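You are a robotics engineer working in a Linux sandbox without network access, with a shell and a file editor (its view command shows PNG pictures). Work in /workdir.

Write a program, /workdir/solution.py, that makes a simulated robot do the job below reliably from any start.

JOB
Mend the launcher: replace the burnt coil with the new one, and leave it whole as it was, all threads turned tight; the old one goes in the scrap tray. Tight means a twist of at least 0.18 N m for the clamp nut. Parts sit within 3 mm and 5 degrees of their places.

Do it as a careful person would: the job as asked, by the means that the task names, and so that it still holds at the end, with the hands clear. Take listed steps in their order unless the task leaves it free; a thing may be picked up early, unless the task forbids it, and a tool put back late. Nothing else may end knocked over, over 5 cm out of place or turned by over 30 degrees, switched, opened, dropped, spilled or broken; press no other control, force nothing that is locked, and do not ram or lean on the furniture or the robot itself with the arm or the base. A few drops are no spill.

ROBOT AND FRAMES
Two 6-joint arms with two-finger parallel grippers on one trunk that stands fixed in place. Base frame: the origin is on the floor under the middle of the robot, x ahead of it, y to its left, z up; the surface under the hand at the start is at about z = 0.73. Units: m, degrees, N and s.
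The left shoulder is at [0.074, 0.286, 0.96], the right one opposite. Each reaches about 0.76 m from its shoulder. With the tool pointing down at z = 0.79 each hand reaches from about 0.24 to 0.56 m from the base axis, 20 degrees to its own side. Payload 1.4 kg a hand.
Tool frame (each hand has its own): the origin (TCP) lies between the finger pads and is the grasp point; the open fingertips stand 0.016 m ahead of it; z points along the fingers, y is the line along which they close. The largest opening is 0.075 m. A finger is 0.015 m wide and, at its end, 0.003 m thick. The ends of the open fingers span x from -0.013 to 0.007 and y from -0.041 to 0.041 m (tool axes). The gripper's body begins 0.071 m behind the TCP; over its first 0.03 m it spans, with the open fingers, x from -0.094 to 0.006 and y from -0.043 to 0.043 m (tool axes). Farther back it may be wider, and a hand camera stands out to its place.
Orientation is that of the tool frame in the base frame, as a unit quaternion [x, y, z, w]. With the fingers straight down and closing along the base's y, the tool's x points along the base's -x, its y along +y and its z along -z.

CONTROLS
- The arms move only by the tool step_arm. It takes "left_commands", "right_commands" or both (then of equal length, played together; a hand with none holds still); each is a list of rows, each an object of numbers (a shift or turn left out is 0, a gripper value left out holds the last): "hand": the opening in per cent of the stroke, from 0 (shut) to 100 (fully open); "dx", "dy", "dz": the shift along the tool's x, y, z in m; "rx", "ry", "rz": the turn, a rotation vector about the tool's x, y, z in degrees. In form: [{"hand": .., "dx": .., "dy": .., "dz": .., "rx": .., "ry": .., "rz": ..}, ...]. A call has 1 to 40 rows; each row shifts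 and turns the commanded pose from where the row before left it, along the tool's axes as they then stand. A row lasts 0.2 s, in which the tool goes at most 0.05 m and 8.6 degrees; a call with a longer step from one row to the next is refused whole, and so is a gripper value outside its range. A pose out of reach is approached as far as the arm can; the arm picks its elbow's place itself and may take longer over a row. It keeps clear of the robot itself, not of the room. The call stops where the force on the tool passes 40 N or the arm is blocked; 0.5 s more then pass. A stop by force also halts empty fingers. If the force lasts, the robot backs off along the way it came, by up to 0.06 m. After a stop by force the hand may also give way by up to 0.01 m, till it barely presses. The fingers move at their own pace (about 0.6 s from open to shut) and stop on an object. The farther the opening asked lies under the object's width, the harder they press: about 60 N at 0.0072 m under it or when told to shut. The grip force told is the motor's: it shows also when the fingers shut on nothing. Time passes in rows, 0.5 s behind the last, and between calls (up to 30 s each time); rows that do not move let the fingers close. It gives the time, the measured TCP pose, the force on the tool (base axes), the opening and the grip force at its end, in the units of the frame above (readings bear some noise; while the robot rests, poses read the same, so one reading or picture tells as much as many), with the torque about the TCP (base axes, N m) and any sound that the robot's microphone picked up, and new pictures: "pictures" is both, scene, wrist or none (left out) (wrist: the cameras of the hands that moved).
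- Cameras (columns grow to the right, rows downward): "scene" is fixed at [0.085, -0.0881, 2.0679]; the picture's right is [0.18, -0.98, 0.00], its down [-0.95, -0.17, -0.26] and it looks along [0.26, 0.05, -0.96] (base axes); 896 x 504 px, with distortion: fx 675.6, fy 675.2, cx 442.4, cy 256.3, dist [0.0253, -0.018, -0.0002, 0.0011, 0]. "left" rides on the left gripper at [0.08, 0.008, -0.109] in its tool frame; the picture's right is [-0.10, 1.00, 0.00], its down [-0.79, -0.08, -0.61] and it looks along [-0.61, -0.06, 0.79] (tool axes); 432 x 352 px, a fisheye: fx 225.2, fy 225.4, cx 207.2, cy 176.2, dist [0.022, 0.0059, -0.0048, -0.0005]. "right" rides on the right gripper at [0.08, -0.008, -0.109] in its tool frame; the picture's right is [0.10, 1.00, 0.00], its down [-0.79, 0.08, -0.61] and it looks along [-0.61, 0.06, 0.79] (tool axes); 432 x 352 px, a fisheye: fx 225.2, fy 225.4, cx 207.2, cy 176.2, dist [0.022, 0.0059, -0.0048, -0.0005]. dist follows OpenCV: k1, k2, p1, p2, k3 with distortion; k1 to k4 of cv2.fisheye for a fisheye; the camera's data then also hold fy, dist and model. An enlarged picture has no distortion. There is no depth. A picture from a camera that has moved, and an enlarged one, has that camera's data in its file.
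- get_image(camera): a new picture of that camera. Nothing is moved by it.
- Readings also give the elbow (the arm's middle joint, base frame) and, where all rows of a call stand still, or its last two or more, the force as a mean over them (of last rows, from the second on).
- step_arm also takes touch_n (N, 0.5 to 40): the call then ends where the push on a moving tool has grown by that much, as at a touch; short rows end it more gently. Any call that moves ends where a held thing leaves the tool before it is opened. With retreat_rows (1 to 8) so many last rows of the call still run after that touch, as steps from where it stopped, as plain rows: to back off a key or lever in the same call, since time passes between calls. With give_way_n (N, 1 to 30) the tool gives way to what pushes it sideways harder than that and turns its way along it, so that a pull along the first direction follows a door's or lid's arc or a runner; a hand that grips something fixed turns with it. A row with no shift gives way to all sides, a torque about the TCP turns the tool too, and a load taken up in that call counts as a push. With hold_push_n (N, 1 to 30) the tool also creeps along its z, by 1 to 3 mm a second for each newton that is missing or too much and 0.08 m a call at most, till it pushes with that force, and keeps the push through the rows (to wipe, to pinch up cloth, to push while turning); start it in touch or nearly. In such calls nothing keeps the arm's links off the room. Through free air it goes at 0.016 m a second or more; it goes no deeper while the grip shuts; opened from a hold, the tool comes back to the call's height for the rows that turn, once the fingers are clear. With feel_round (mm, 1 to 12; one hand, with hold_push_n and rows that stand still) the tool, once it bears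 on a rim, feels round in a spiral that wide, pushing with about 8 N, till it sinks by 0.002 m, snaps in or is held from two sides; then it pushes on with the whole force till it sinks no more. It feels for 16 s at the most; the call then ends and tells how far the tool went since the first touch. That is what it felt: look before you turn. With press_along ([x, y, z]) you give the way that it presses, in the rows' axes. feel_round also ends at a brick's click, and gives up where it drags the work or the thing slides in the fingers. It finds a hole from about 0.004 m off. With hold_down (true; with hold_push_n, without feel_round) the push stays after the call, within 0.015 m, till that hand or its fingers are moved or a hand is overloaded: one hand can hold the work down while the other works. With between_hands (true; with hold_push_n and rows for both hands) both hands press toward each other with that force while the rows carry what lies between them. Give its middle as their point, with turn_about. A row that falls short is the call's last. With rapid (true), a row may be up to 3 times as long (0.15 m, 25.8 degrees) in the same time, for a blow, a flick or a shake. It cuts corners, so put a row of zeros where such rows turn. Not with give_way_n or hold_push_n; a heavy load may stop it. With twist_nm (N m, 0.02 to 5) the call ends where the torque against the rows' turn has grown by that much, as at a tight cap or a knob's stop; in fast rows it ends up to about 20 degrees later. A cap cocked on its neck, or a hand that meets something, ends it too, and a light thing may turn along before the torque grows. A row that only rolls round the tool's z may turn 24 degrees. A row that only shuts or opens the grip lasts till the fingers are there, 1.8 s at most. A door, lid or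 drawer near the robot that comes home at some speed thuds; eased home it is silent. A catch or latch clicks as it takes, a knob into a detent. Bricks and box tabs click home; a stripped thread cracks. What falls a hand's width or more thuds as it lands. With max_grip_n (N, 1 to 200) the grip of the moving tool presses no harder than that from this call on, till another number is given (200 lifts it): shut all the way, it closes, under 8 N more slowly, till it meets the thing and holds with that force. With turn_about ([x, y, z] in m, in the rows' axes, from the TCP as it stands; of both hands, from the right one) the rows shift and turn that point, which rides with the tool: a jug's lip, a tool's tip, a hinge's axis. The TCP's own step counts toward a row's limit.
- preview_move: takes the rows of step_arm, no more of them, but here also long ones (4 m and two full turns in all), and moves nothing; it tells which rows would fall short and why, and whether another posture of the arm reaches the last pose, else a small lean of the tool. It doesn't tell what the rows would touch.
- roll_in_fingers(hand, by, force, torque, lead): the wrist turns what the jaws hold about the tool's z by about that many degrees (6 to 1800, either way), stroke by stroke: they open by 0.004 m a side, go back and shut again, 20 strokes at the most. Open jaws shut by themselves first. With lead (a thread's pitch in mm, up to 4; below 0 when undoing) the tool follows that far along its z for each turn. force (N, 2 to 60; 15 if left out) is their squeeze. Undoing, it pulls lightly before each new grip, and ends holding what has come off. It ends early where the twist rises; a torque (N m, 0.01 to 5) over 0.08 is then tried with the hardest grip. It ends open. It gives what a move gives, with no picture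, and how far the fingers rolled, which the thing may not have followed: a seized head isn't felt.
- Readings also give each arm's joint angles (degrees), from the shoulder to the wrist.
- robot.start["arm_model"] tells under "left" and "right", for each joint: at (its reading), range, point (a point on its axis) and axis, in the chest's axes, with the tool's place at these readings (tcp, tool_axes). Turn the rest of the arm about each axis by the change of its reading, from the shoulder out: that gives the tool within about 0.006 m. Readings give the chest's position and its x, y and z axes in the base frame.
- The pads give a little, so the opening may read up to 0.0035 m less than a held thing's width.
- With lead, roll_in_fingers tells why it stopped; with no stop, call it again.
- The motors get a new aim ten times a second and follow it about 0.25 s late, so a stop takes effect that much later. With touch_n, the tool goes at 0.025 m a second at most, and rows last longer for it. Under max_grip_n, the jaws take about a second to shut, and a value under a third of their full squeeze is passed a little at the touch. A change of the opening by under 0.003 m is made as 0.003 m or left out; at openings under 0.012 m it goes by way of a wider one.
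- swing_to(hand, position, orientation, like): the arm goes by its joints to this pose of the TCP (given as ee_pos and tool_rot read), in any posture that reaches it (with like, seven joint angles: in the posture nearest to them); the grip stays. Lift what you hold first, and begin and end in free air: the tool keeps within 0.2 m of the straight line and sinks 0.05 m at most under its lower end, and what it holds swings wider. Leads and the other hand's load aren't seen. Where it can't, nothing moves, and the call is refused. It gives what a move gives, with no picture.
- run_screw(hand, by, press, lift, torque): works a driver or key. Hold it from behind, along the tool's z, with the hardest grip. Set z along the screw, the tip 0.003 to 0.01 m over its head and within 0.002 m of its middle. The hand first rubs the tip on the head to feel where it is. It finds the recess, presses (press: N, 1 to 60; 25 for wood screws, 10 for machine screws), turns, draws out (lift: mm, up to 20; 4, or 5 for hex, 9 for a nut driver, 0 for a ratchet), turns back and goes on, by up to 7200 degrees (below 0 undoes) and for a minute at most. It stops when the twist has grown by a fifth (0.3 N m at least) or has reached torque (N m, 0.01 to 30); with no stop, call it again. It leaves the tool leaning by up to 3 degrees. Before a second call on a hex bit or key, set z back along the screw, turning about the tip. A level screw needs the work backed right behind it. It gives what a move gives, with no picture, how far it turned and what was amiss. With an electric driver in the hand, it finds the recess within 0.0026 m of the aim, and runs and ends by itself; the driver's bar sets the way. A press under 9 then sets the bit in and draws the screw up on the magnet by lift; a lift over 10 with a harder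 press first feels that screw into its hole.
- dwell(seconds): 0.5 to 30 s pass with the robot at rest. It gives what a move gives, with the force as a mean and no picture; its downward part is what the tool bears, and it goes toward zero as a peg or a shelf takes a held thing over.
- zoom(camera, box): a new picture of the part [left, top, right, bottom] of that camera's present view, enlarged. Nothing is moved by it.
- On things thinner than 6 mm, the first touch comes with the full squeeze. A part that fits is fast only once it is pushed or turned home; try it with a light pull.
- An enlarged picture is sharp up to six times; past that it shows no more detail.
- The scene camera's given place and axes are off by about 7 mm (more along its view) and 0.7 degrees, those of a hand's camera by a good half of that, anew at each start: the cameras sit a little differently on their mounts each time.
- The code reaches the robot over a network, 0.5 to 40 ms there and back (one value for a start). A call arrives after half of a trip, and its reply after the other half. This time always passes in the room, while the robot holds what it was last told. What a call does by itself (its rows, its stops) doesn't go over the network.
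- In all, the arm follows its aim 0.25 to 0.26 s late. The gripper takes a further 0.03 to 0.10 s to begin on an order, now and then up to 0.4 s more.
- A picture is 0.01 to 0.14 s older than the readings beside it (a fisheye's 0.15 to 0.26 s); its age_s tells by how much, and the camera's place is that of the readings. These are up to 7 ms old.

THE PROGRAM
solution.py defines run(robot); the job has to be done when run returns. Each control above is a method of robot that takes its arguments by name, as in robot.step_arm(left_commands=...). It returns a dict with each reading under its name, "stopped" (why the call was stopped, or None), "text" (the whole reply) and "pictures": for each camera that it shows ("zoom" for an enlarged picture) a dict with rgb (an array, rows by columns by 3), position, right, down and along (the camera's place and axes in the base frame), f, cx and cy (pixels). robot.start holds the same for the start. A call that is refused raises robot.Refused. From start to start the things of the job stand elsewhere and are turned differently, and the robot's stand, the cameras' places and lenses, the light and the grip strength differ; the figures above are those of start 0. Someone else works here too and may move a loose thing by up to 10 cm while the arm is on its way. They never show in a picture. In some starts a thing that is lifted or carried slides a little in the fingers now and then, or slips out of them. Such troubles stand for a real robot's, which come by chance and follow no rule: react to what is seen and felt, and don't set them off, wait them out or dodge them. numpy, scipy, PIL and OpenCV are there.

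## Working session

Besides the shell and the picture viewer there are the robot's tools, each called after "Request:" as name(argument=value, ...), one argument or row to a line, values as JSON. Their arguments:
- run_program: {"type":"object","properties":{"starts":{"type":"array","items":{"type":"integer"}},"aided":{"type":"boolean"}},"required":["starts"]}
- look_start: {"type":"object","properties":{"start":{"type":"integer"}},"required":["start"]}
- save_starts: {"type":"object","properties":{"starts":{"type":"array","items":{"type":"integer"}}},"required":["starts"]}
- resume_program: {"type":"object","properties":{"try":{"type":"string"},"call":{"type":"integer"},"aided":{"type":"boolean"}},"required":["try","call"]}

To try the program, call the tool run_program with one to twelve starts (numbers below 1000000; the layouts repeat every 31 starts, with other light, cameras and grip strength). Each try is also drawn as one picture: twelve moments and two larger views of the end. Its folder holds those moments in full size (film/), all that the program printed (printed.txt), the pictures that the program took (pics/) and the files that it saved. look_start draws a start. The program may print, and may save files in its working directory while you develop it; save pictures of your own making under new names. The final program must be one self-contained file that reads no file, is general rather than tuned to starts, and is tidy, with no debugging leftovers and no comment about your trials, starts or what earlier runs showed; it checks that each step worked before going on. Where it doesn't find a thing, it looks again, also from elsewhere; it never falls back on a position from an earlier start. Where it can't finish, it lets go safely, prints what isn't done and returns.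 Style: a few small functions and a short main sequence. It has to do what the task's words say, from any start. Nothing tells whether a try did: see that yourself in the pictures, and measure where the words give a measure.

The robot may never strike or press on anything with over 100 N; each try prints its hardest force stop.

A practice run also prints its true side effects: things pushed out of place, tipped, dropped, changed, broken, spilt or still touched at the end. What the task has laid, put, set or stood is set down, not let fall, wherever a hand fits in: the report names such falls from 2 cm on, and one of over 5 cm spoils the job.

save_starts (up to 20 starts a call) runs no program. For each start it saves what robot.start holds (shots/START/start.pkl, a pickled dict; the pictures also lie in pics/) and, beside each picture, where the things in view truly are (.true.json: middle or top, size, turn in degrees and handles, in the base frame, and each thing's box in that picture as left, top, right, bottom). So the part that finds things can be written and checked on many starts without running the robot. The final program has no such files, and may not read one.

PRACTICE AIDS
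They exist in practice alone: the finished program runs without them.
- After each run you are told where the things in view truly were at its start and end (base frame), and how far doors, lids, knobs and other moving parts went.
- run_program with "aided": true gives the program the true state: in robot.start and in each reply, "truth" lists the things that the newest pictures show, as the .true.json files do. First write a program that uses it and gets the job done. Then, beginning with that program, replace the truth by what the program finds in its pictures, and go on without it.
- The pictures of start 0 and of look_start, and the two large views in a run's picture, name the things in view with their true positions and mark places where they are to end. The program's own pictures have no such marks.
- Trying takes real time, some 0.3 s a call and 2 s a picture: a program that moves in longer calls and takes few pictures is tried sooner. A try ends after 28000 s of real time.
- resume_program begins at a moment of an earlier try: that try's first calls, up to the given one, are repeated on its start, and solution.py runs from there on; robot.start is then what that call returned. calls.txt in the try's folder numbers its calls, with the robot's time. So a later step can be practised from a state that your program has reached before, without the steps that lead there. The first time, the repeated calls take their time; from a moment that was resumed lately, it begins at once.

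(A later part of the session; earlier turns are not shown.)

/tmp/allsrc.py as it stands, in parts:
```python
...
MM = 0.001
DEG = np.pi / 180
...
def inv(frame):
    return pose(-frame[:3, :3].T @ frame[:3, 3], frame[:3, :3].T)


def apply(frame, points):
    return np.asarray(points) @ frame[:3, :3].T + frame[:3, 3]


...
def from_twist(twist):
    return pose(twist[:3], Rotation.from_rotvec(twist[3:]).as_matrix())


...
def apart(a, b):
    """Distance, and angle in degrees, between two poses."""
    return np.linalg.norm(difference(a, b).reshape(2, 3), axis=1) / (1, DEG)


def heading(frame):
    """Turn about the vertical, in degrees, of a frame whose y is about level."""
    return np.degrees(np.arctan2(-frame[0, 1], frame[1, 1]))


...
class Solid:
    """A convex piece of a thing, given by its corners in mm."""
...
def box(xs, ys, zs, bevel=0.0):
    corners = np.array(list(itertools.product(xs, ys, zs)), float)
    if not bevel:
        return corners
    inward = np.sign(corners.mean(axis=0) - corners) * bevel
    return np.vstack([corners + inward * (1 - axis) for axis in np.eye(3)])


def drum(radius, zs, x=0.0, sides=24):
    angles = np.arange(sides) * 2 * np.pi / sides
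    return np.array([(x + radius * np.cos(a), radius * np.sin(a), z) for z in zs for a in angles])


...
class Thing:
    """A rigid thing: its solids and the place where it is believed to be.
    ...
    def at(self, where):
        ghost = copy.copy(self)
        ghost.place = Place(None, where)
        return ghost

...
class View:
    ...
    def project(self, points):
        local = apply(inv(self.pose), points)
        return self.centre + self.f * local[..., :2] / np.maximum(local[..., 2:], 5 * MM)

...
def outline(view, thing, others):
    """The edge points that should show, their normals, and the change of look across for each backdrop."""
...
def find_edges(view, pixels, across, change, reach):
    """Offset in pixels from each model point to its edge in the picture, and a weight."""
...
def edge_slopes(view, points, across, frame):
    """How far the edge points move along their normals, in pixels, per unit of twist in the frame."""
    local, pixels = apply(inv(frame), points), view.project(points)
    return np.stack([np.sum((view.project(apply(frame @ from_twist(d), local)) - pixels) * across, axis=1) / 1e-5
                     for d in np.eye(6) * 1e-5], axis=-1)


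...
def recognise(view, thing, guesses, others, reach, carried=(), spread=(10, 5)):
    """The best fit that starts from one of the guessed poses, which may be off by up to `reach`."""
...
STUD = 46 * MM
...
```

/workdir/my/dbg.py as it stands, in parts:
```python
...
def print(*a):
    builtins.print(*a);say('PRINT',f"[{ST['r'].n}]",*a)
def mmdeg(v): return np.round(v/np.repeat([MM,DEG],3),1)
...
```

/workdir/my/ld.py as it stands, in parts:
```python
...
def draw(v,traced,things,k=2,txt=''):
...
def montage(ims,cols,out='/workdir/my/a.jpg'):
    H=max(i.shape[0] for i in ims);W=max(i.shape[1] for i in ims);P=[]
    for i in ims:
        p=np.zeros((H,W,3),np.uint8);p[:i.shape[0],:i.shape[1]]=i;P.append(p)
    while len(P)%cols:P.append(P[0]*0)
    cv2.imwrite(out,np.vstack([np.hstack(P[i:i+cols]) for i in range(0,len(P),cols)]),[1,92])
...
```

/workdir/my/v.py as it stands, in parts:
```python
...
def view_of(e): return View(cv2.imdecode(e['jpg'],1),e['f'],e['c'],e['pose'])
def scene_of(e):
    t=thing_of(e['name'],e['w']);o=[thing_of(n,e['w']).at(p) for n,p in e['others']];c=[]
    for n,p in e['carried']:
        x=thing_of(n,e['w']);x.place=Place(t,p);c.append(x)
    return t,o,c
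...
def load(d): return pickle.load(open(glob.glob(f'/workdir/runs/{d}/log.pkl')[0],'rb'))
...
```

View /workdir/my/a.jpg

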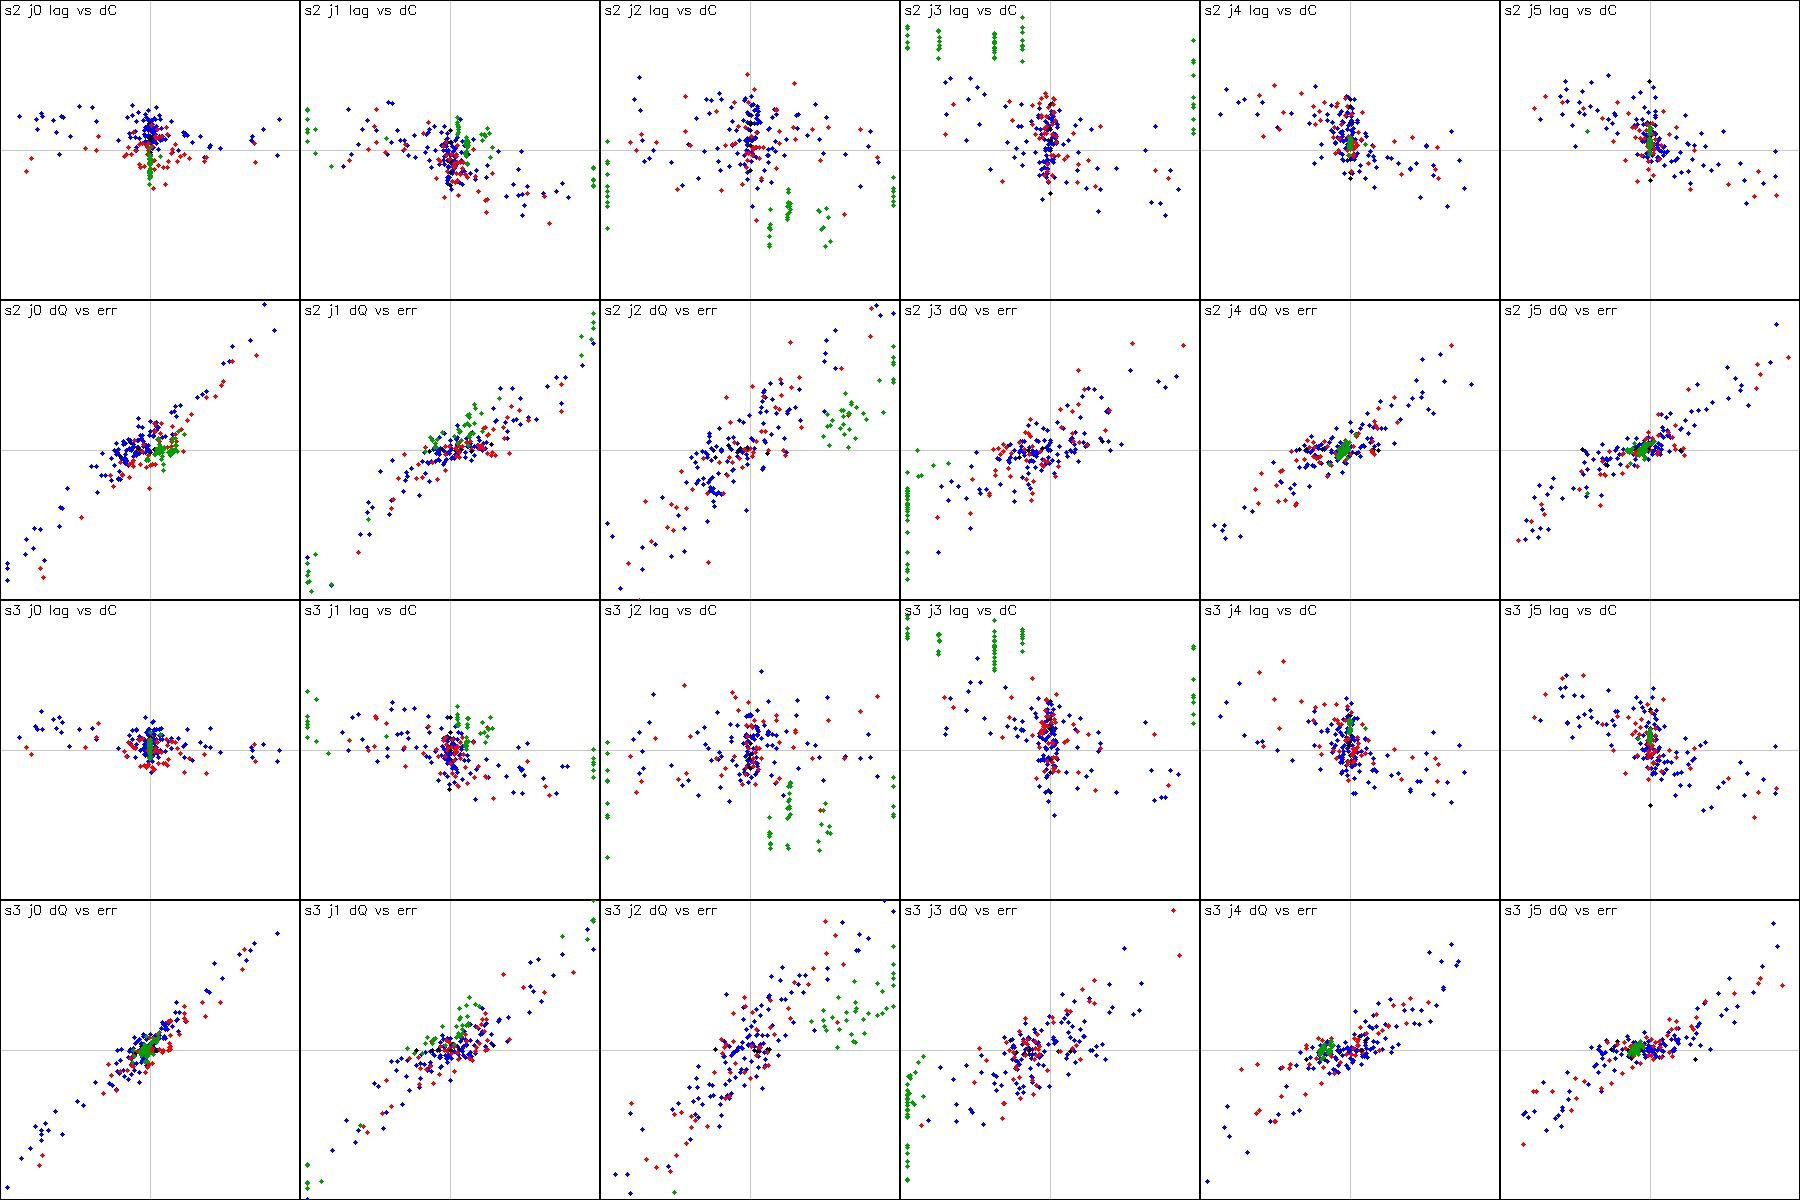

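```bash
cd /workdir; cat my/ba.py; cat my/ba_nut.py; K=1.5 C=3 python3 my/v.py 012_start2 385 396 240 210 296 342
```

```text
from ld import *
def locate(P,things):
    """for world points on edges: (thing idx, solid idx, i, j, t)"""
    A=[];meta=[]
    for a,t in enumerate(things):
        for b,s in enumerate(t.solids):
            if s.traced:
                A.append(apply(t.pose,s.corners[s.ends]));meta+=[(a,b,i,j) for i,j in s.ends]
    A=np.vstack(A);d=A[:,1]-A[:,0]
    t=np.clip(np.einsum('nek,ek->ne',P[:,None]-A[:,0],d)/np.sum(d*d,1),0,1)
    dist=np.linalg.norm(A[:,0]+t[...,None]*d-P[:,None],axis=2);k=dist.argmin(1)
    return np.array(meta)[k],t[np.arange(len(P)),k]
def rows(v,traced,things,shapes,p,keys,reach,cache={}):
    P,a,c=outline(v,traced,things)
    uv=v.project(P);m,w=find_edges(v,uv,a,c,reach)
    meta,t=locate(P,traced)
    key=tuple(p.items())
    if key not in cache:
        cache.clear();S0=shapes(p);Ss=[shapes({**p,k:p[k]+.01}) for k in keys]
        cache[key]={n:[np.stack([(np.array(S[n][b][0],float)-np.array(S0[n][b][0],float))/.01*MM for S in Ss],-1) for b in range(len(S0[n]))] for n in S0}
    dS=cache[key]
    dP=np.array([traced[A].pose[:3,:3]@(dS[traced[A].name][b][i]*(1-tt)+dS[traced[A].name][b][j]*tt) for (A,b,i,j),tt in zip(meta,t)])
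    Jt=np.einsum('ni,nij->nj',a,pixel_motion(v,P,pose(P.mean(0))))
    return np.einsum('nk,nkp->np',Jt[:,:3],dP),Jt,m,w,meta,a,P
def solve(R,nk,reach,lam=4):
    dp=np.zeros(nk);ds=[np.zeros(r[1].shape[1]) for r in R]
    for sc in (reach,reach/2,reach/3,reach/3):
        H=np.eye(nk)*lam;g=np.zeros(nk);K=[]
        for r,d in zip(R,ds):
            Jp,Jt,m,w=r[:4];W=w/(1+((m-Jp@dp-Jt@d)/sc)**2)**2
            A=np.linalg.inv(Jt.T@(Jt*W[:,None])+np.eye(Jt.shape[1])*1e3);B=Jp.T@(Jt*W[:,None])
            H+=Jp.T@(Jp*W[:,None])-B@A@B.T;g+=Jp.T@(W*m)-B@A@Jt.T@(W*m);K.append((A,W))
        dp=np.linalg.solve(H,g);ds=[A@r[1].T@(W*(r[2]-r[0]@dp)) for r,(A,W) in zip(R,K)]
    return dp
from ba import *
p=dict(r=14,z0=-3,z1=7.5,rt=13.2,rb=13.2,zb=-4,rn=9,rh=3.3)
def sol(p):
    return [(np.vstack([drum(p['r'],(p['z0'],p['z1']),sides=32),drum(p['rt'],(9,),sides=32),drum(p['rb'],(p['zb'],),sides=32)]),'black',True),(drum(p['rn'],(-9,p['zb']),sides=24),'brass',True),(drum(p['rh'],(-9.02,9.02),sides=16),'hole',True)]
shapes=lambda p:{'C':sol(p)}
D=[]
for r in ('006_start17','007_start5'):
    G=pickle.load(open(f'runs/{r}/log.pkl','rb'));L=G[0]['L']
    for e in G:
        if 'thing' in e: P=e['thing']
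        if 'thing' in e or e.get('tag')=='freez':
            tool=e['pose']@inv(e['mount'])
            D.append([View(e['c'],e['pose']),P if 'thing' in e else pose(apply(tool,[0,0,.009])-[0,0,.003]),[Thing('h',finger_solids(e['w']),tool),Thing('b',bridge_solids(),pose(L)@rise(.0696))],L])
keys=list(p)[1:]
for it in range(8):
    R=[];out=[];S=[Solid(*s) for s in sol(p)]
    for d in D:
        v,P,st,L=d;C=Thing('C',S,P)
        M,q,I=fit([v],[C],[],st,P,[3,3,3,2,2,.01],search=30 if it==0 else 0);d[1]=C.pose=M@P
        out.append(np.r_[q,tw(inv(pose(L))@C.pose)])
        if q>.4: R.append(rows(v,[C],[C]+st,shapes,p,keys,5 if it<4 else 3))
    dp=solve(R,len(keys),5 if it<4 else 3)
    for k,x in zip(keys,dp): p[k]=round(p[k]+x,2)
    print(np.mean(out,0)[0],{k:float(x) for k,x in p.items()})
print(np.array(out))
montage([draw(v,[Thing('C',S,P)],[Thing('C',S,P)]+st,1.4) for v,P,st,L in D[::-1][::len(D)//6][:6]],3)
6
```

View /workdir/my/a.jpg

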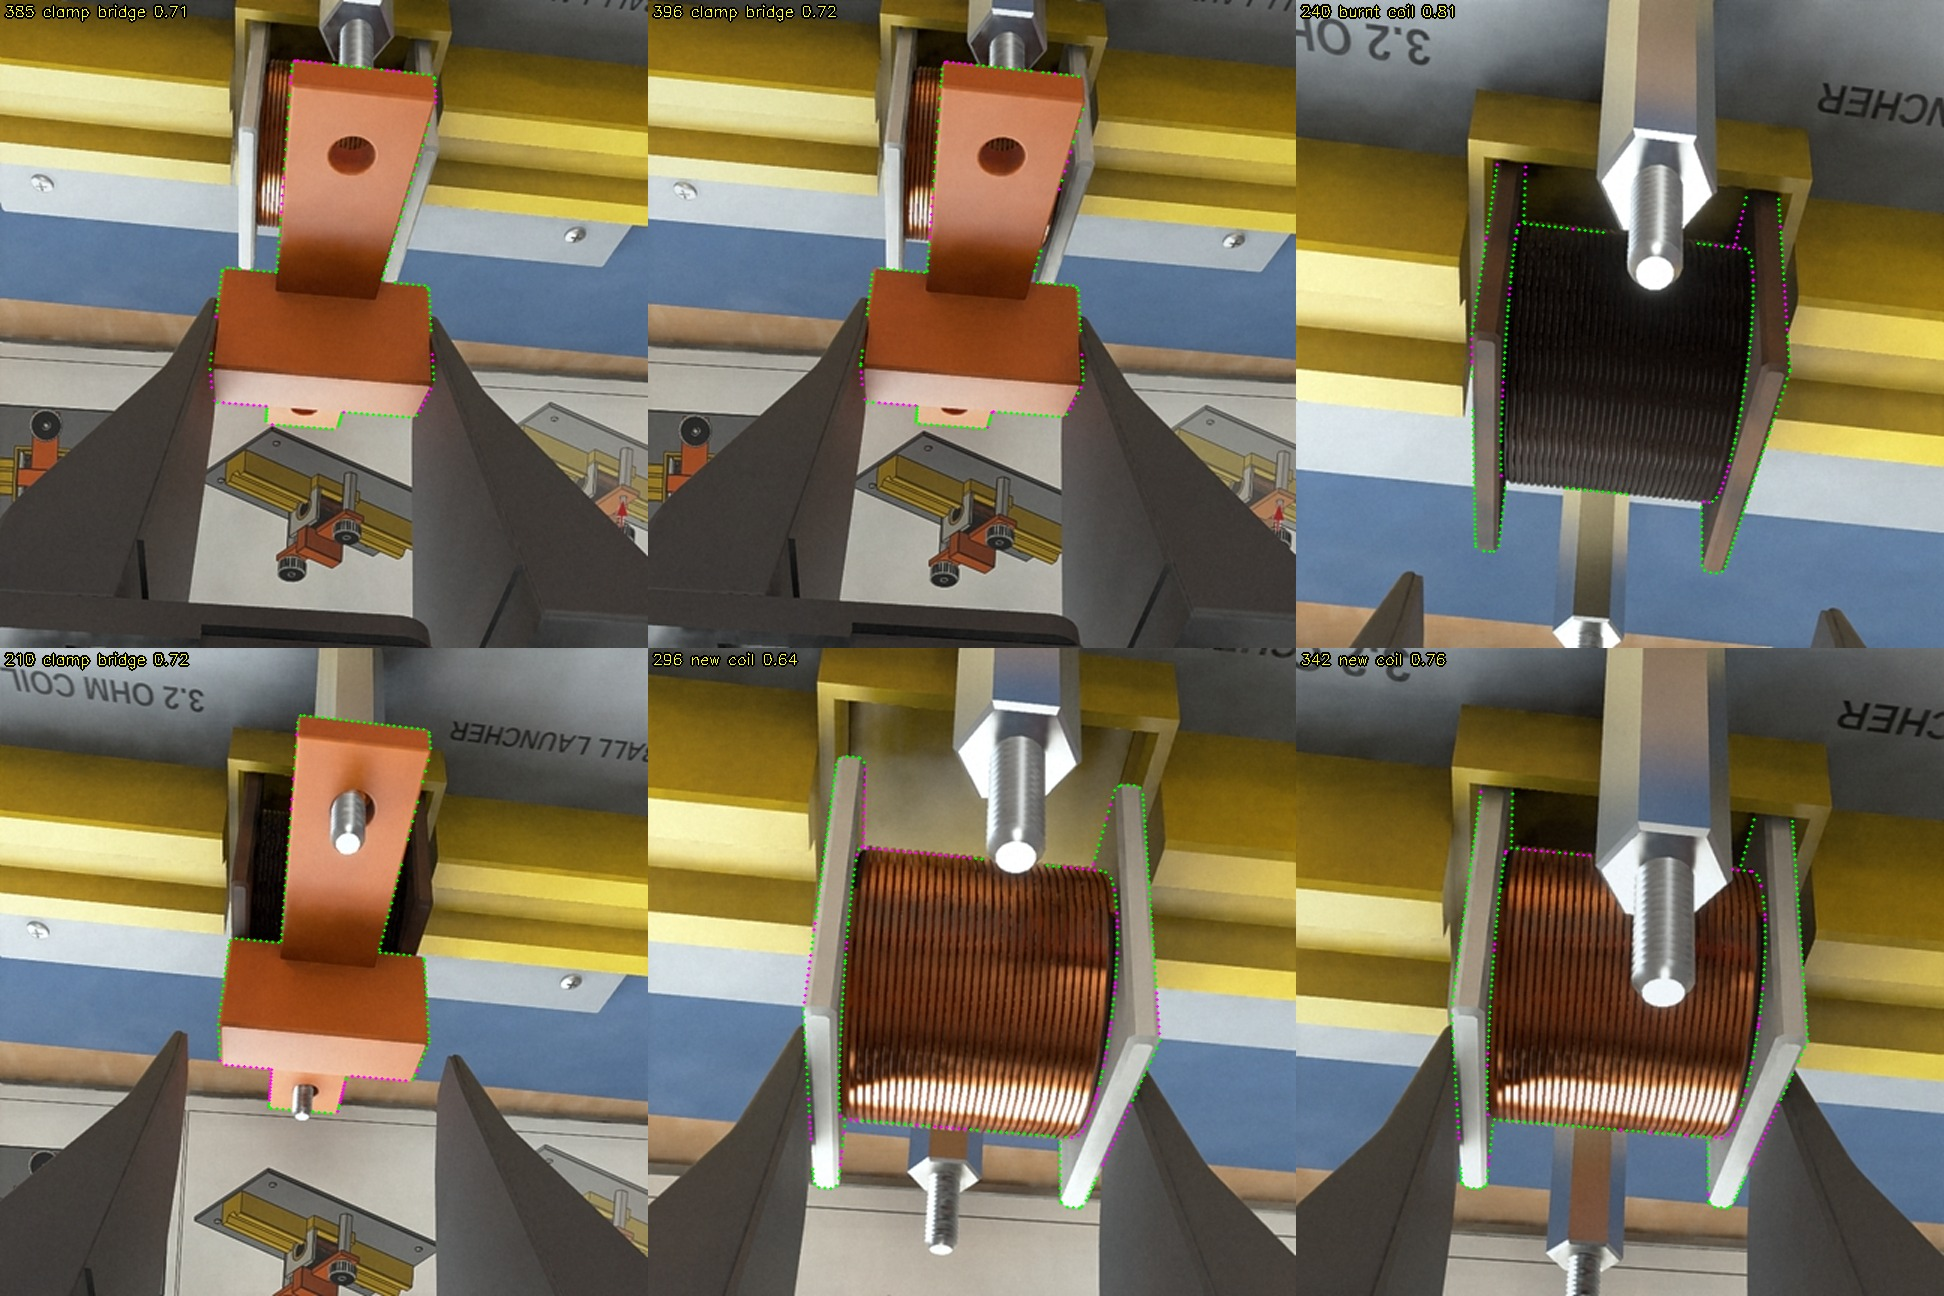

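```bash
cd /workdir && cat > my/ba2.py <<'E'
from v import *
def locate(P,t):
    A=[];meta=[]
    for b,s in enumerate(t.solids):
        if s.traced: A.append(apply(t.pose,s.corners[s.ends]));meta+=[(b,i,j) for i,j in s.ends]
    A=np.vstack(A);d=A[:,1]-A[:,0]
    u=np.clip(np.einsum('nek,ek->ne',P[:,None]-A[:,0],d)/np.sum(d*d,1),0,1)
    k=np.linalg.norm(A[:,0]+u[...,None]*d-P[:,None],axis=2).argmin(1)
    return np.array(meta)[k],u[np.arange(len(P)),k]
def derivs(sol,p,keys):
    S0=sol(p);Ss=[sol({**p,k:p[k]+.01}) for k in keys]
    return [np.stack([(np.array(S[b][0],float)-np.array(S0[b][0],float))/.01*MM for S in Ss],-1) for b in range(len(S0))]
def rows(v,t,others,dS,reach):
    P,a,c=outline(v,t,others)
    if len(P)<10: return None
    m,w=find_edges(v,v.project(P),a,c,reach);meta,u=locate(P,t)
    dP=np.array([dS[b][i]*(1-x)+dS[b][j]*x for (b,i,j),x in zip(meta,u)]);Jt=edge_slopes(v,P,a,t.pose)
    return np.einsum('nk,nkp->np',Jt[:,:3],dP),Jt,m,w
def solve(R,nk,reach,lam=4):
    dp=np.zeros(nk);ds=[np.zeros(6) for r in R]
    for sc in (reach,reach/2,reach/3,reach/3):
        H=np.eye(nk)*lam;g=np.zeros(nk);K=[]
        for r,d in zip(R,ds):
            Jp,Jt,m,w=r[:4];W=w/(1+((m-Jp@dp-Jt@d)/sc)**2)**2
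            A=np.linalg.inv(Jt.T@(Jt*W[:,None])+np.eye(6)*1e3);B=Jp.T@(Jt*W[:,None])
            H+=Jp.T@(Jp*W[:,None])-B@A@B.T;g+=Jp.T@(W*m)-B@A@Jt.T@(W*m);K.append((A,W))
        dp=np.linalg.solve(H,g);ds=[A@r[1].T@(W*(r[2]-r[0]@dp)) for r,(A,W) in zip(R,K)]
    return dp,ds
E
cat > my/ba_l.py <<'E'
from ba2 import *
p=dict(hz=56.6,px=61.6,py=109.6,pz=7,pb=3,rx=16,rt=33,gx=8,gb=4.5,gz=26.5,ry=108,r0=26,ox=27,oy=26,ix=24.5,iy=23.5,oz=20,hr=7,sr=2.9,sz=72,sc=1,tr=2)
def sol(p):
    g=type('P',(),p)
    S=[(box((-g.px,g.px),(-g.py,g.py),(g.pz-.1,g.pz)),"steel",True),(box((-g.px+.05,g.px-.05),(-g.py+.05,g.py-.05),(g.pb,g.pz-.1)),"black",False)]
    rail=(g.rx,g.pz),(g.rx,g.rt),(g.gx,g.rt),(g.gb,g.gz),(g.gb,g.pz)
    for s in (-1,1):
        ys=(g.r0*s,g.ry*s)
        S+=[([(t*x,y,z) for y in ys for x,z in rail],"yellow",True) for t in (-1,1)]
        S+=[(box((-g.gb,g.gb),ys,(g.pz,g.gz)),"yellow",True),(box((-g.ox,g.ox),(g.iy*s,g.oy*s),(g.pz,g.oz)),"yellow",True),(box((g.ix*s,g.ox*s),(-g.oy,g.oy),(g.pz,g.oz)),"yellow",True),
            (drum(g.hr,(g.pz,g.hz),sides=6)[:,[1,0,2]]+(46*s,0,0),"grey",True),(np.vstack([drum(g.sr,(g.hz,g.sz-g.sc),46*s,12),drum(g.tr,[g.sz],46*s,12)]),"grey",True)]
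    return S
groups=[]
for r in ('012_start0','012_start2','012_start3'):
    L=[e for e in load(r) if e['kind']=='see'];last=None
    for i,e in enumerate(L[:-1]):
        if e['name']=='launcher' and e['found'][1]>.78 and not(r[-1]=='3' and e['n']>100):
            if last is not None and apart(last,e['read'])[0]<8*MM and apart(last,e['read'])[1]<8: continue
            last=e['read'];t,o,c=scene_of(e);P=e['found'][0];vs=[view_of(e)];n=L[i+1]
            if n['n']==e['n']+1: v=view_of(n);v.pose=e['pose'];vs.append(v)
            groups.append([vs,P,o,c,r[-1]+':'+str(e['n'])])
print(len(groups))
keys=[k for k in p if k not in('hz','pb')]
for it in range(9):
    T=Thing('launcher',[Solid(*s) for s in sol(p)]);dS=derivs(sol,p,keys);R=[];reach=[8,6,5,4,3,3,2.5,2,2][it]
    for g in groups:
        vs,P,o,c,_=g;rr=[rows(v,T.at(P),o+[x.at(P@x.place.offset) for x in c],dS,reach) for v in vs]
        R.append([np.concatenate(x) for x in zip(*[r for r in rr if r])])
    dp,ds=solve(R,len(keys),reach,lam=4 if it>1 else 1e9)
    for g,d in zip(groups,ds): g[1]=g[1]@from_twist(d)
    for k,x in zip(keys,dp): p[k]=round(float(p[k]+x),2)
    print(round(np.mean([np.mean((abs(r[2])<1)&(r[3]>.1)) for r in R]),3),p if it>5 else '')
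T=Thing('launcher',[Solid(*s) for s in sol(p)]);ims=[]
for vs,P,o,c,n in groups:
    if n in('2:22','2:239','2:288'):
        t=T.at(P);ims+=[draw(v,[t],[t]+o+[x.at(P@x.place.offset) for x in c],1.5,n) for v in vs]
montage(ims[::2]+ims[1::2],3)
E
cd my && time python3 ba_l.py
```

```text
81
0.576 
0.702 
0.724 
0.826 
0.862 
0.884 
0.892 {'hz': 56.6, 'px': 62.29, 'py': 110.26, 'pz': 6.56, 'pb': 3, 'rx': 15.2, 'rt': 33.59, 'gx': 7.93, 'gb': 4.5, 'gz': 26.9, 'ry': 108.42, 'r0': 26.28, 'ox': 26.49, 'oy': 26.12, 'ix': 24.13, 'iy': 23.72, 'oz': 19.92, 'hr': 7.06, 'sr': 3.04, 'sz': 72.29, 'sc': 1.52, 'tr': 2.1}
0.894 {'hz': 56.6, 'px': 62.29, 'py': 110.28, 'pz': 6.53, 'pb': 3, 'rx': 15.19, 'rt': 33.57, 'gx': 7.93, 'gb': 4.49, 'gz': 26.89, 'ry': 108.42, 'r0': 26.28, 'ox': 26.5, 'oy': 26.13, 'ix': 24.14, 'iy': 23.72, 'oz': 19.91, 'hr': 7.06, 'sr': 3.05, 'sz': 72.3, 'sc': 1.5, 'tr': 2.1}
0.892 {'hz': 56.6, 'px': 62.29, 'py': 110.29, 'pz': 6.53, 'pb': 3, 'rx': 15.19, 'rt': 33.57, 'gx': 7.93, 'gb': 4.49, 'gz': 26.89, 'ry': 108.41, 'r0': 26.27, 'ox': 26.52, 'oy': 26.12, 'ix': 24.16, 'iy': 23.72, 'oz': 19.94, 'hr': 7.06, 'sr': 3.05, 'sz': 72.31, 'sc': 1.53, 'tr': 2.1}
real	1m30.457s
user	2m32.449s
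sys	0m17.887s
```

View /workdir/my/a.jpg

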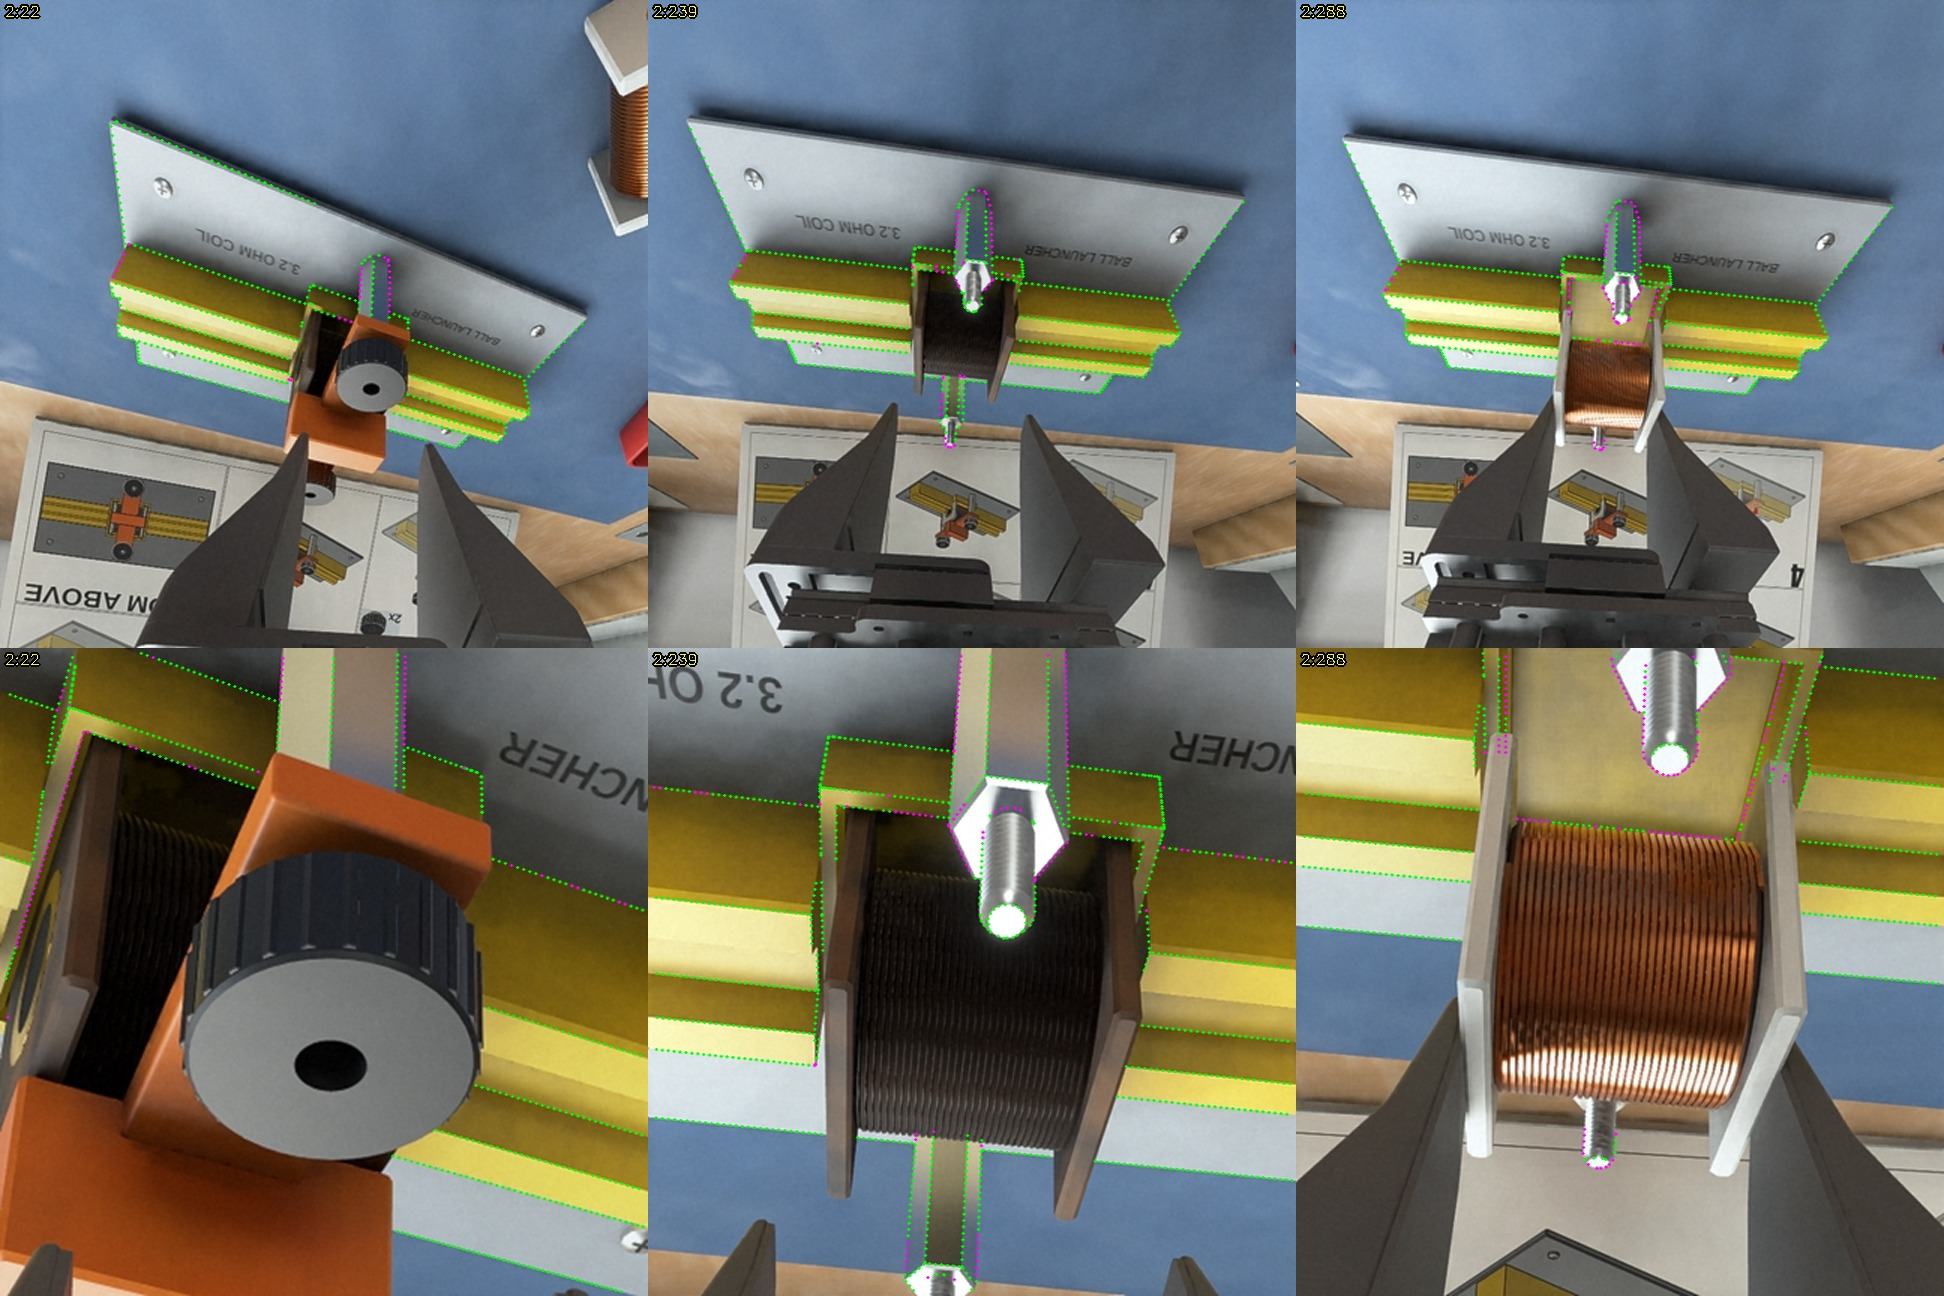

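```bash
cd /workdir && cat > my/rep.py <<'E'
def rep(path,old,new,end=None):
    path='/workdir/src/'+[f for f in __import__('os').listdir('/workdir/src') if f.startswith(path+'_')][0] if len(path)==1 else path
    s=open(path).read();assert s.count(old)==1,(s.count(old),old)
    i=s.index(old);j=i+len(old) if end is None else (len(s) if end=='' else s.index(end,i+len(old)))
    open(path,'w').write(s[:i]+new+s[j:])
E
cd my && python3 - <<'E'
from rep import rep
rep('b','    solids = [Solid(box((-62, 62), (-110, 110), (3, 7), 0.5), "steel"),','''    solids = [Solid(box((-62.2, 62.2), (-110.2, 110.2), (6.4, 6.5)), "steel"),
              Solid(box((-62.1, 62.1), (-110.1, 110.1), (0, 6.4)), "black", traced=False)]
    rail = (15.2, 6.5), (15.2, 33.6), (7.9, 33.6), (4.5, 26.9), (4.5, 6.5)
    post, stud = drum(7.05, (6.5, 56.6), 6)[:, [1, 0, 2]], np.vstack([drum(3.05, (56.6, 70.8), 12), drum(2.1, [72.3], 12)])
    for s in (-1, 1):
        ys = (26.1 * s, 108.4 * s)
        solids += [Solid([(t * x, y, z) for y in ys for x, z in rail], "yellow") for t in (-1, 1)]
        solids += [Solid(box((-4.5, 4.5), ys, (6.5, 26.9)), "yellow"),
                   Solid(box((-26.5, 26.5), (23.7 * s, 26.1 * s), (6.5, 20)), "yellow"),
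                   Solid(box((24.1 * s, 26.5 * s), (-26.1, 26.1), (6.5, 20)), "yellow")]
        solids += [Solid(corners + (s * STUD / MM, 0, 0), "steel") for corners in (post, stud)]
''','    return Thing("launcher"')
rep('a','def drum(radius, zs, x=0.0, sides=24):','def drum(radius, zs, sides=24):')
rep('a','(x + radius * np.cos(a)','(radius * np.cos(a)')
E
cat > pairs.py <<'E'
from v import *
for r in sys.argv[1:]:
    L=[e for e in load(r) if e['kind']=='see'];last=None
    for e,n in zip(L,L[1:]):
        if e['name']=='launcher' and n['n']==e['n']+1 and n['name']!='launcher' and apart(n['found'][0],e['found'][0])[0]<.14:
            if last is not None and apart(last,e['read'])[0]<8*MM and apart(last,e['read'])[1]<8: continue
            last=e['read'];t,o,c=scene_of(e);v=view_of(e)
            f=recognise(v,t,e['guesses'],o,e['reach'],c);t,o,c=scene_of(n);w=view_of(n)
            g=recognise(w,t,n['guesses'],o,n['reach'],c)
            rel=inv(inv(v.pose)@f.pose)@inv(w.pose)@g.pose
            sd=np.sqrt(np.diag(np.linalg.inv(f.info)))
            print(e['n'],n['name'][-6:],'H' if n['held'] else ' ',f"h={heading(e['read']):.0f} {f.share:.2f} {g.share:.2f}",np.round(rel[:3,3]*1e3,1),np.round(rel[:2,2]/DEG,1),'' if t.round else round((heading(rel)+90)%180-90,1),mmdeg(2*sd))
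E
python3 pairs.py 012_start2 012_start0
```

```text
22 mp nut   h=16 0.96 0.90 [-46.8  -0.2  73.1] [0.1 0.1]  [0.3 0.2 0.3 0.2 0.3 0.1]
26 mp nut   h=16 0.95 0.91 [-46.8  -0.2  73. ] [0.1 0.1]  [0.3 0.2 0.3 0.2 0.3 0.1]
32 mp nut   h=-78 0.93 0.90 [-45.8   0.7  72.1] [-0.1  0.2]  [0.5 0.2 0.7 0.4 0.4 0.2]
103 mp nut   h=16 0.89 0.77 [45.6 -0.3 72.7] [-0.   0.1]  [0.1 0.1 0.2 0.2 0.2 0.1]
107 mp nut   h=16 0.90 0.88 [45.7 -0.3 72.6] [-0.2  0. ]  [0.2 0.2 0.3 0.2 0.3 0.1]
114 mp nut   h=-82 0.88 0.89 [46.4  0.6 72.5] [ 0.1 -0.2]  [0.2 0.2 0.5 0.3 0.2 0.1]
203 bridge   h=0 0.96 0.80 [-0.5  0.9 70.8] [0.4 0. ] 0.0 [0.1 0.2 0.2 0.1 0.2 0.1]
209 bridge   h=1 0.96 0.72 [-0.4  0.9 70.7] [-0.  -0.1] 0.1 [0.2 0.2 0.2 0.1 0.3 0.1]
245 t coil   h=1 0.95 0.77 [ 0.3  0.3 34.5] [ 0.3 -0.1] 0.1 [0.2 0.1 0.2 0.1 0.2 0.1]
288 w coil H h=1 0.93 0.72 [ 0.6 -0.8 63.3] [1.4 0.2] -0.2 [0.2 0.2 0.2 0.1 0.3 0.1]
295 w coil H h=1 0.96 0.65 [ 1.1 -0.3 51.2] [1.  0.2] -0.2 [0.2 0.2 0.2 0.1 0.2 0.1]
305 w coil H h=1 0.93 0.63 [ 3.7  1.5 44.4] [ 0.7 -0.1] 0.2 [0.2 0.1 0.2 0.1 0.2 0.1]
311 w coil H h=1 0.95 0.70 [-0.8 -0.  65.8] [2.4 0.3] 0.3 [0.2 0.2 0.2 0.1 0.3 0.1]
320 w coil H h=1 0.96 0.70 [ 1.3  0.2 53.1] [ 0.5 -0.1] 0.1 [0.2 0.2 0.2 0.1 0.2 0.1]
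341 w coil H h=1 0.94 0.74 [-0.1  0.  34.8] [ 0.9 -0. ] 0.4 [0.2 0.1 0.2 0.1 0.2 0.1]
380 bridge H h=1 0.95 0.68 [  3.1   1.8 113.7] [0.3 0.1] 0.6 [0.1 0.1 0.2 0.1 0.2 0.1]
384 bridge H h=1 0.96 0.70 [ 1.6 -0.2 94.3] [ 1.5 -0. ] 0.1 [0.2 0.2 0.2 0.1 0.3 0.1]
395 bridge H h=1 0.95 0.70 [ 4.5 -0.2 86. ] [ 0.3 -0.2] -0.3 [0.2 0.2 0.2 0.1 0.3 0.1]
401 bridge H h=1 0.95 0.69 [  3.1  -0.8 109.8] [0.6 0.2] -0.1 [0.1 0.1 0.2 0.1 0.2 0.1]
413 bridge H h=1 0.95 0.72 [ 0.9  0.4 94.6] [ 1.4 -0.1] 0.2 [0.2 0.2 0.2 0.1 0.2 0.1]
424 bridge H h=1 0.94 0.69 [ 4.9  0.3 85.8] [ 0.  -0.1] 0.1 [0.2 0.2 0.2 0.1 0.3 0.1]
430 bridge H h=1 0.95 0.70 [  2.8  -0.1 109.1] [0.9 0.3] 0.1 [0.1 0.1 0.2 0.1 0.2 0.1]
434 bridge H h=1 0.94 0.73 [ 2.  -0.4 95.2] [1.2 0.2] 0.1 [0.2 0.2 0.2 0.1 0.3 0.1]
443 bridge H h=1 0.94 0.66 [ 2.5 -0.3 86.3] [0.6 0. ] 0.0 [0.2 0.2 0.2 0.1 0.3 0.1]
449 bridge H h=1 0.95 0.72 [  4.2   0.2 109.6] [0.6 0.1] -0.0 [0.1 0.1 0.2 0.1 0.2 0.1]
458 bridge H h=1 0.95 0.76 [ 1.9 -0.4 94.6] [ 1.3 -0.1] 0.1 [0.2 0.2 0.2 0.1 0.3 0.1]
464 bridge H h=1 0.95 0.67 [ 4.7  0.3 86.2] [0.6 0. ] -0.4 [0.2 0.2 0.2 0.1 0.3 0.1]
470 bridge H h=1 0.96 0.74 [  3.8   0.4 109.8] [ 0.6 -0. ] 0.1 [0.1 0.1 0.2 0.1 0.2 0.1]
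483 bridge H h=1 0.96 0.78 [ 1.8  0.4 94.8] [ 1.3 -0.1] 0.2 [0.2 0.2 0.2 0.1 0.3 0.1]
489 bridge H h=1 0.95 0.66 [ 5.2  1.2 86.3] [ 0.6 -0.3] 0.1 [0.2 0.2 0.2 0.1 0.3 0.1]
22 mp nut   h=16 0.95 0.92 [-46.8  -0.2  73.1] [0.1 0.2]  [0.3 0.2 0.3 0.2 0.3 0.1]
27 mp nut   h=16 0.95 0.86 [-46.9  -0.2  73.1] [0.1 0.1]  [0.4 0.2 0.3 0.2 0.3 0.2]
34 mp nut   h=-79 0.91 0.82 [-45.7   0.8  72.1] [-0.1  0.1]  [0.5 0.2 0.7 0.4 0.3 0.2]
116 mp nut   h=16 0.89 0.77 [45.6 -0.4 72.7] [-0.2  0.1]  [0.2 0.2 0.3 0.2 0.3 0.1]
121 mp nut   h=16 0.89 0.69 [45.7 -0.2 72.4] [-0.1  0.1]  [0.2 0.2 0.3 0.2 0.2 0.1]
129 mp nut   h=-83 0.86 0.86 [46.3  0.8 72.3] [ 0.  -0.2]  [0.2 0.2 0.5 0.3 0.2 0.1]
202 bridge   h=1 0.95 0.78 [-0.3  0.8 70.9] [ 0.2 -0.1] 0.0 [0.1 0.2 0.2 0.1 0.2 0.1]
207 bridge   h=1 0.96 0.64 [-0.2  0.9 70.6] [ 0.1 -0. ] -0.0 [0.2 0.2 0.2 0.1 0.3 0.1]
236 t coil   h=1 0.94 0.71 [-0.4  0.  34.6] [-0.3 -0. ] -0.0 [0.2 0.1 0.2 0.1 0.2 0.1]
319 w coil H h=0 0.95 0.73 [-5.1  0.6 73.3] [ 0.6 -0.1] -0.3 [0.2 0.2 0.3 0.1 0.3 0.1]
327 w coil H h=1 0.94 0.69 [-0.5  1.4 53.6] [0.5 0.2] 0.2 [0.2 0.2 0.2 0.1 0.2 0.1]
349 w coil H h=0 0.94 0.70 [ 0.4  0.3 34.4] [-1.3 -0.1] 0.0 [0.2 0.1 0.2 0.1 0.3 0.1]
377 bridge H h=1 0.95 0.61 [ -1.7   1.7 119. ] [-0.4  0. ] 0.2 [0.2 0.1 0.2 0.1 0.2 0.1]
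388 bridge H h=1 0.95 0.65 [-1.5 -0.7 89.1] [10.5 -0. ] -0.1 [0.2 0.2 0.2 0.1 0.3 0.1]
405 bridge H h=2 0.94 0.61 [ 0.5  1.1 86.1] [0.6 0.1] 0.6 [0.2 0.2 0.2 0.1 0.3 0.1]
411 bridge H h=2 0.95 0.60 [ -0.5   3.1 115.1] [ 0.3 -0.1] 0.8 [0.2 0.1 0.2 0.1 0.2 0.1]
417 bridge H h=1 0.96 0.63 [ 0.3  1.5 96.2] [0.5 0.1] 0.1 [0.2 0.1 0.2 0.1 0.2 0.1]
433 bridge H h=1 0.94 0.56 [-1.4 -0.6 70.5] [1.2 0.4] -0.9 [0.3 0.2 0.2 0.1 0.3 0.1]
439 bridge H h=1 0.93 0.62 [  0.8   2.3 114.6] [-0.1 -0.5] 0.5 [0.2 0.1 0.2 0.1 0.2 0.1]
453 bridge H h=1 0.95 0.64 [ 0.1  1.3 96. ] [0.5 0. ] -0.2 [0.2 0.1 0.2 0.1 0.3 0.1]
464 bridge H h=1 0.96 0.64 [ 1.   0.2 85.9] [24.2  0.2] 0.2 [0.2 0.2 0.2 0.1 0.2 0.1]
```

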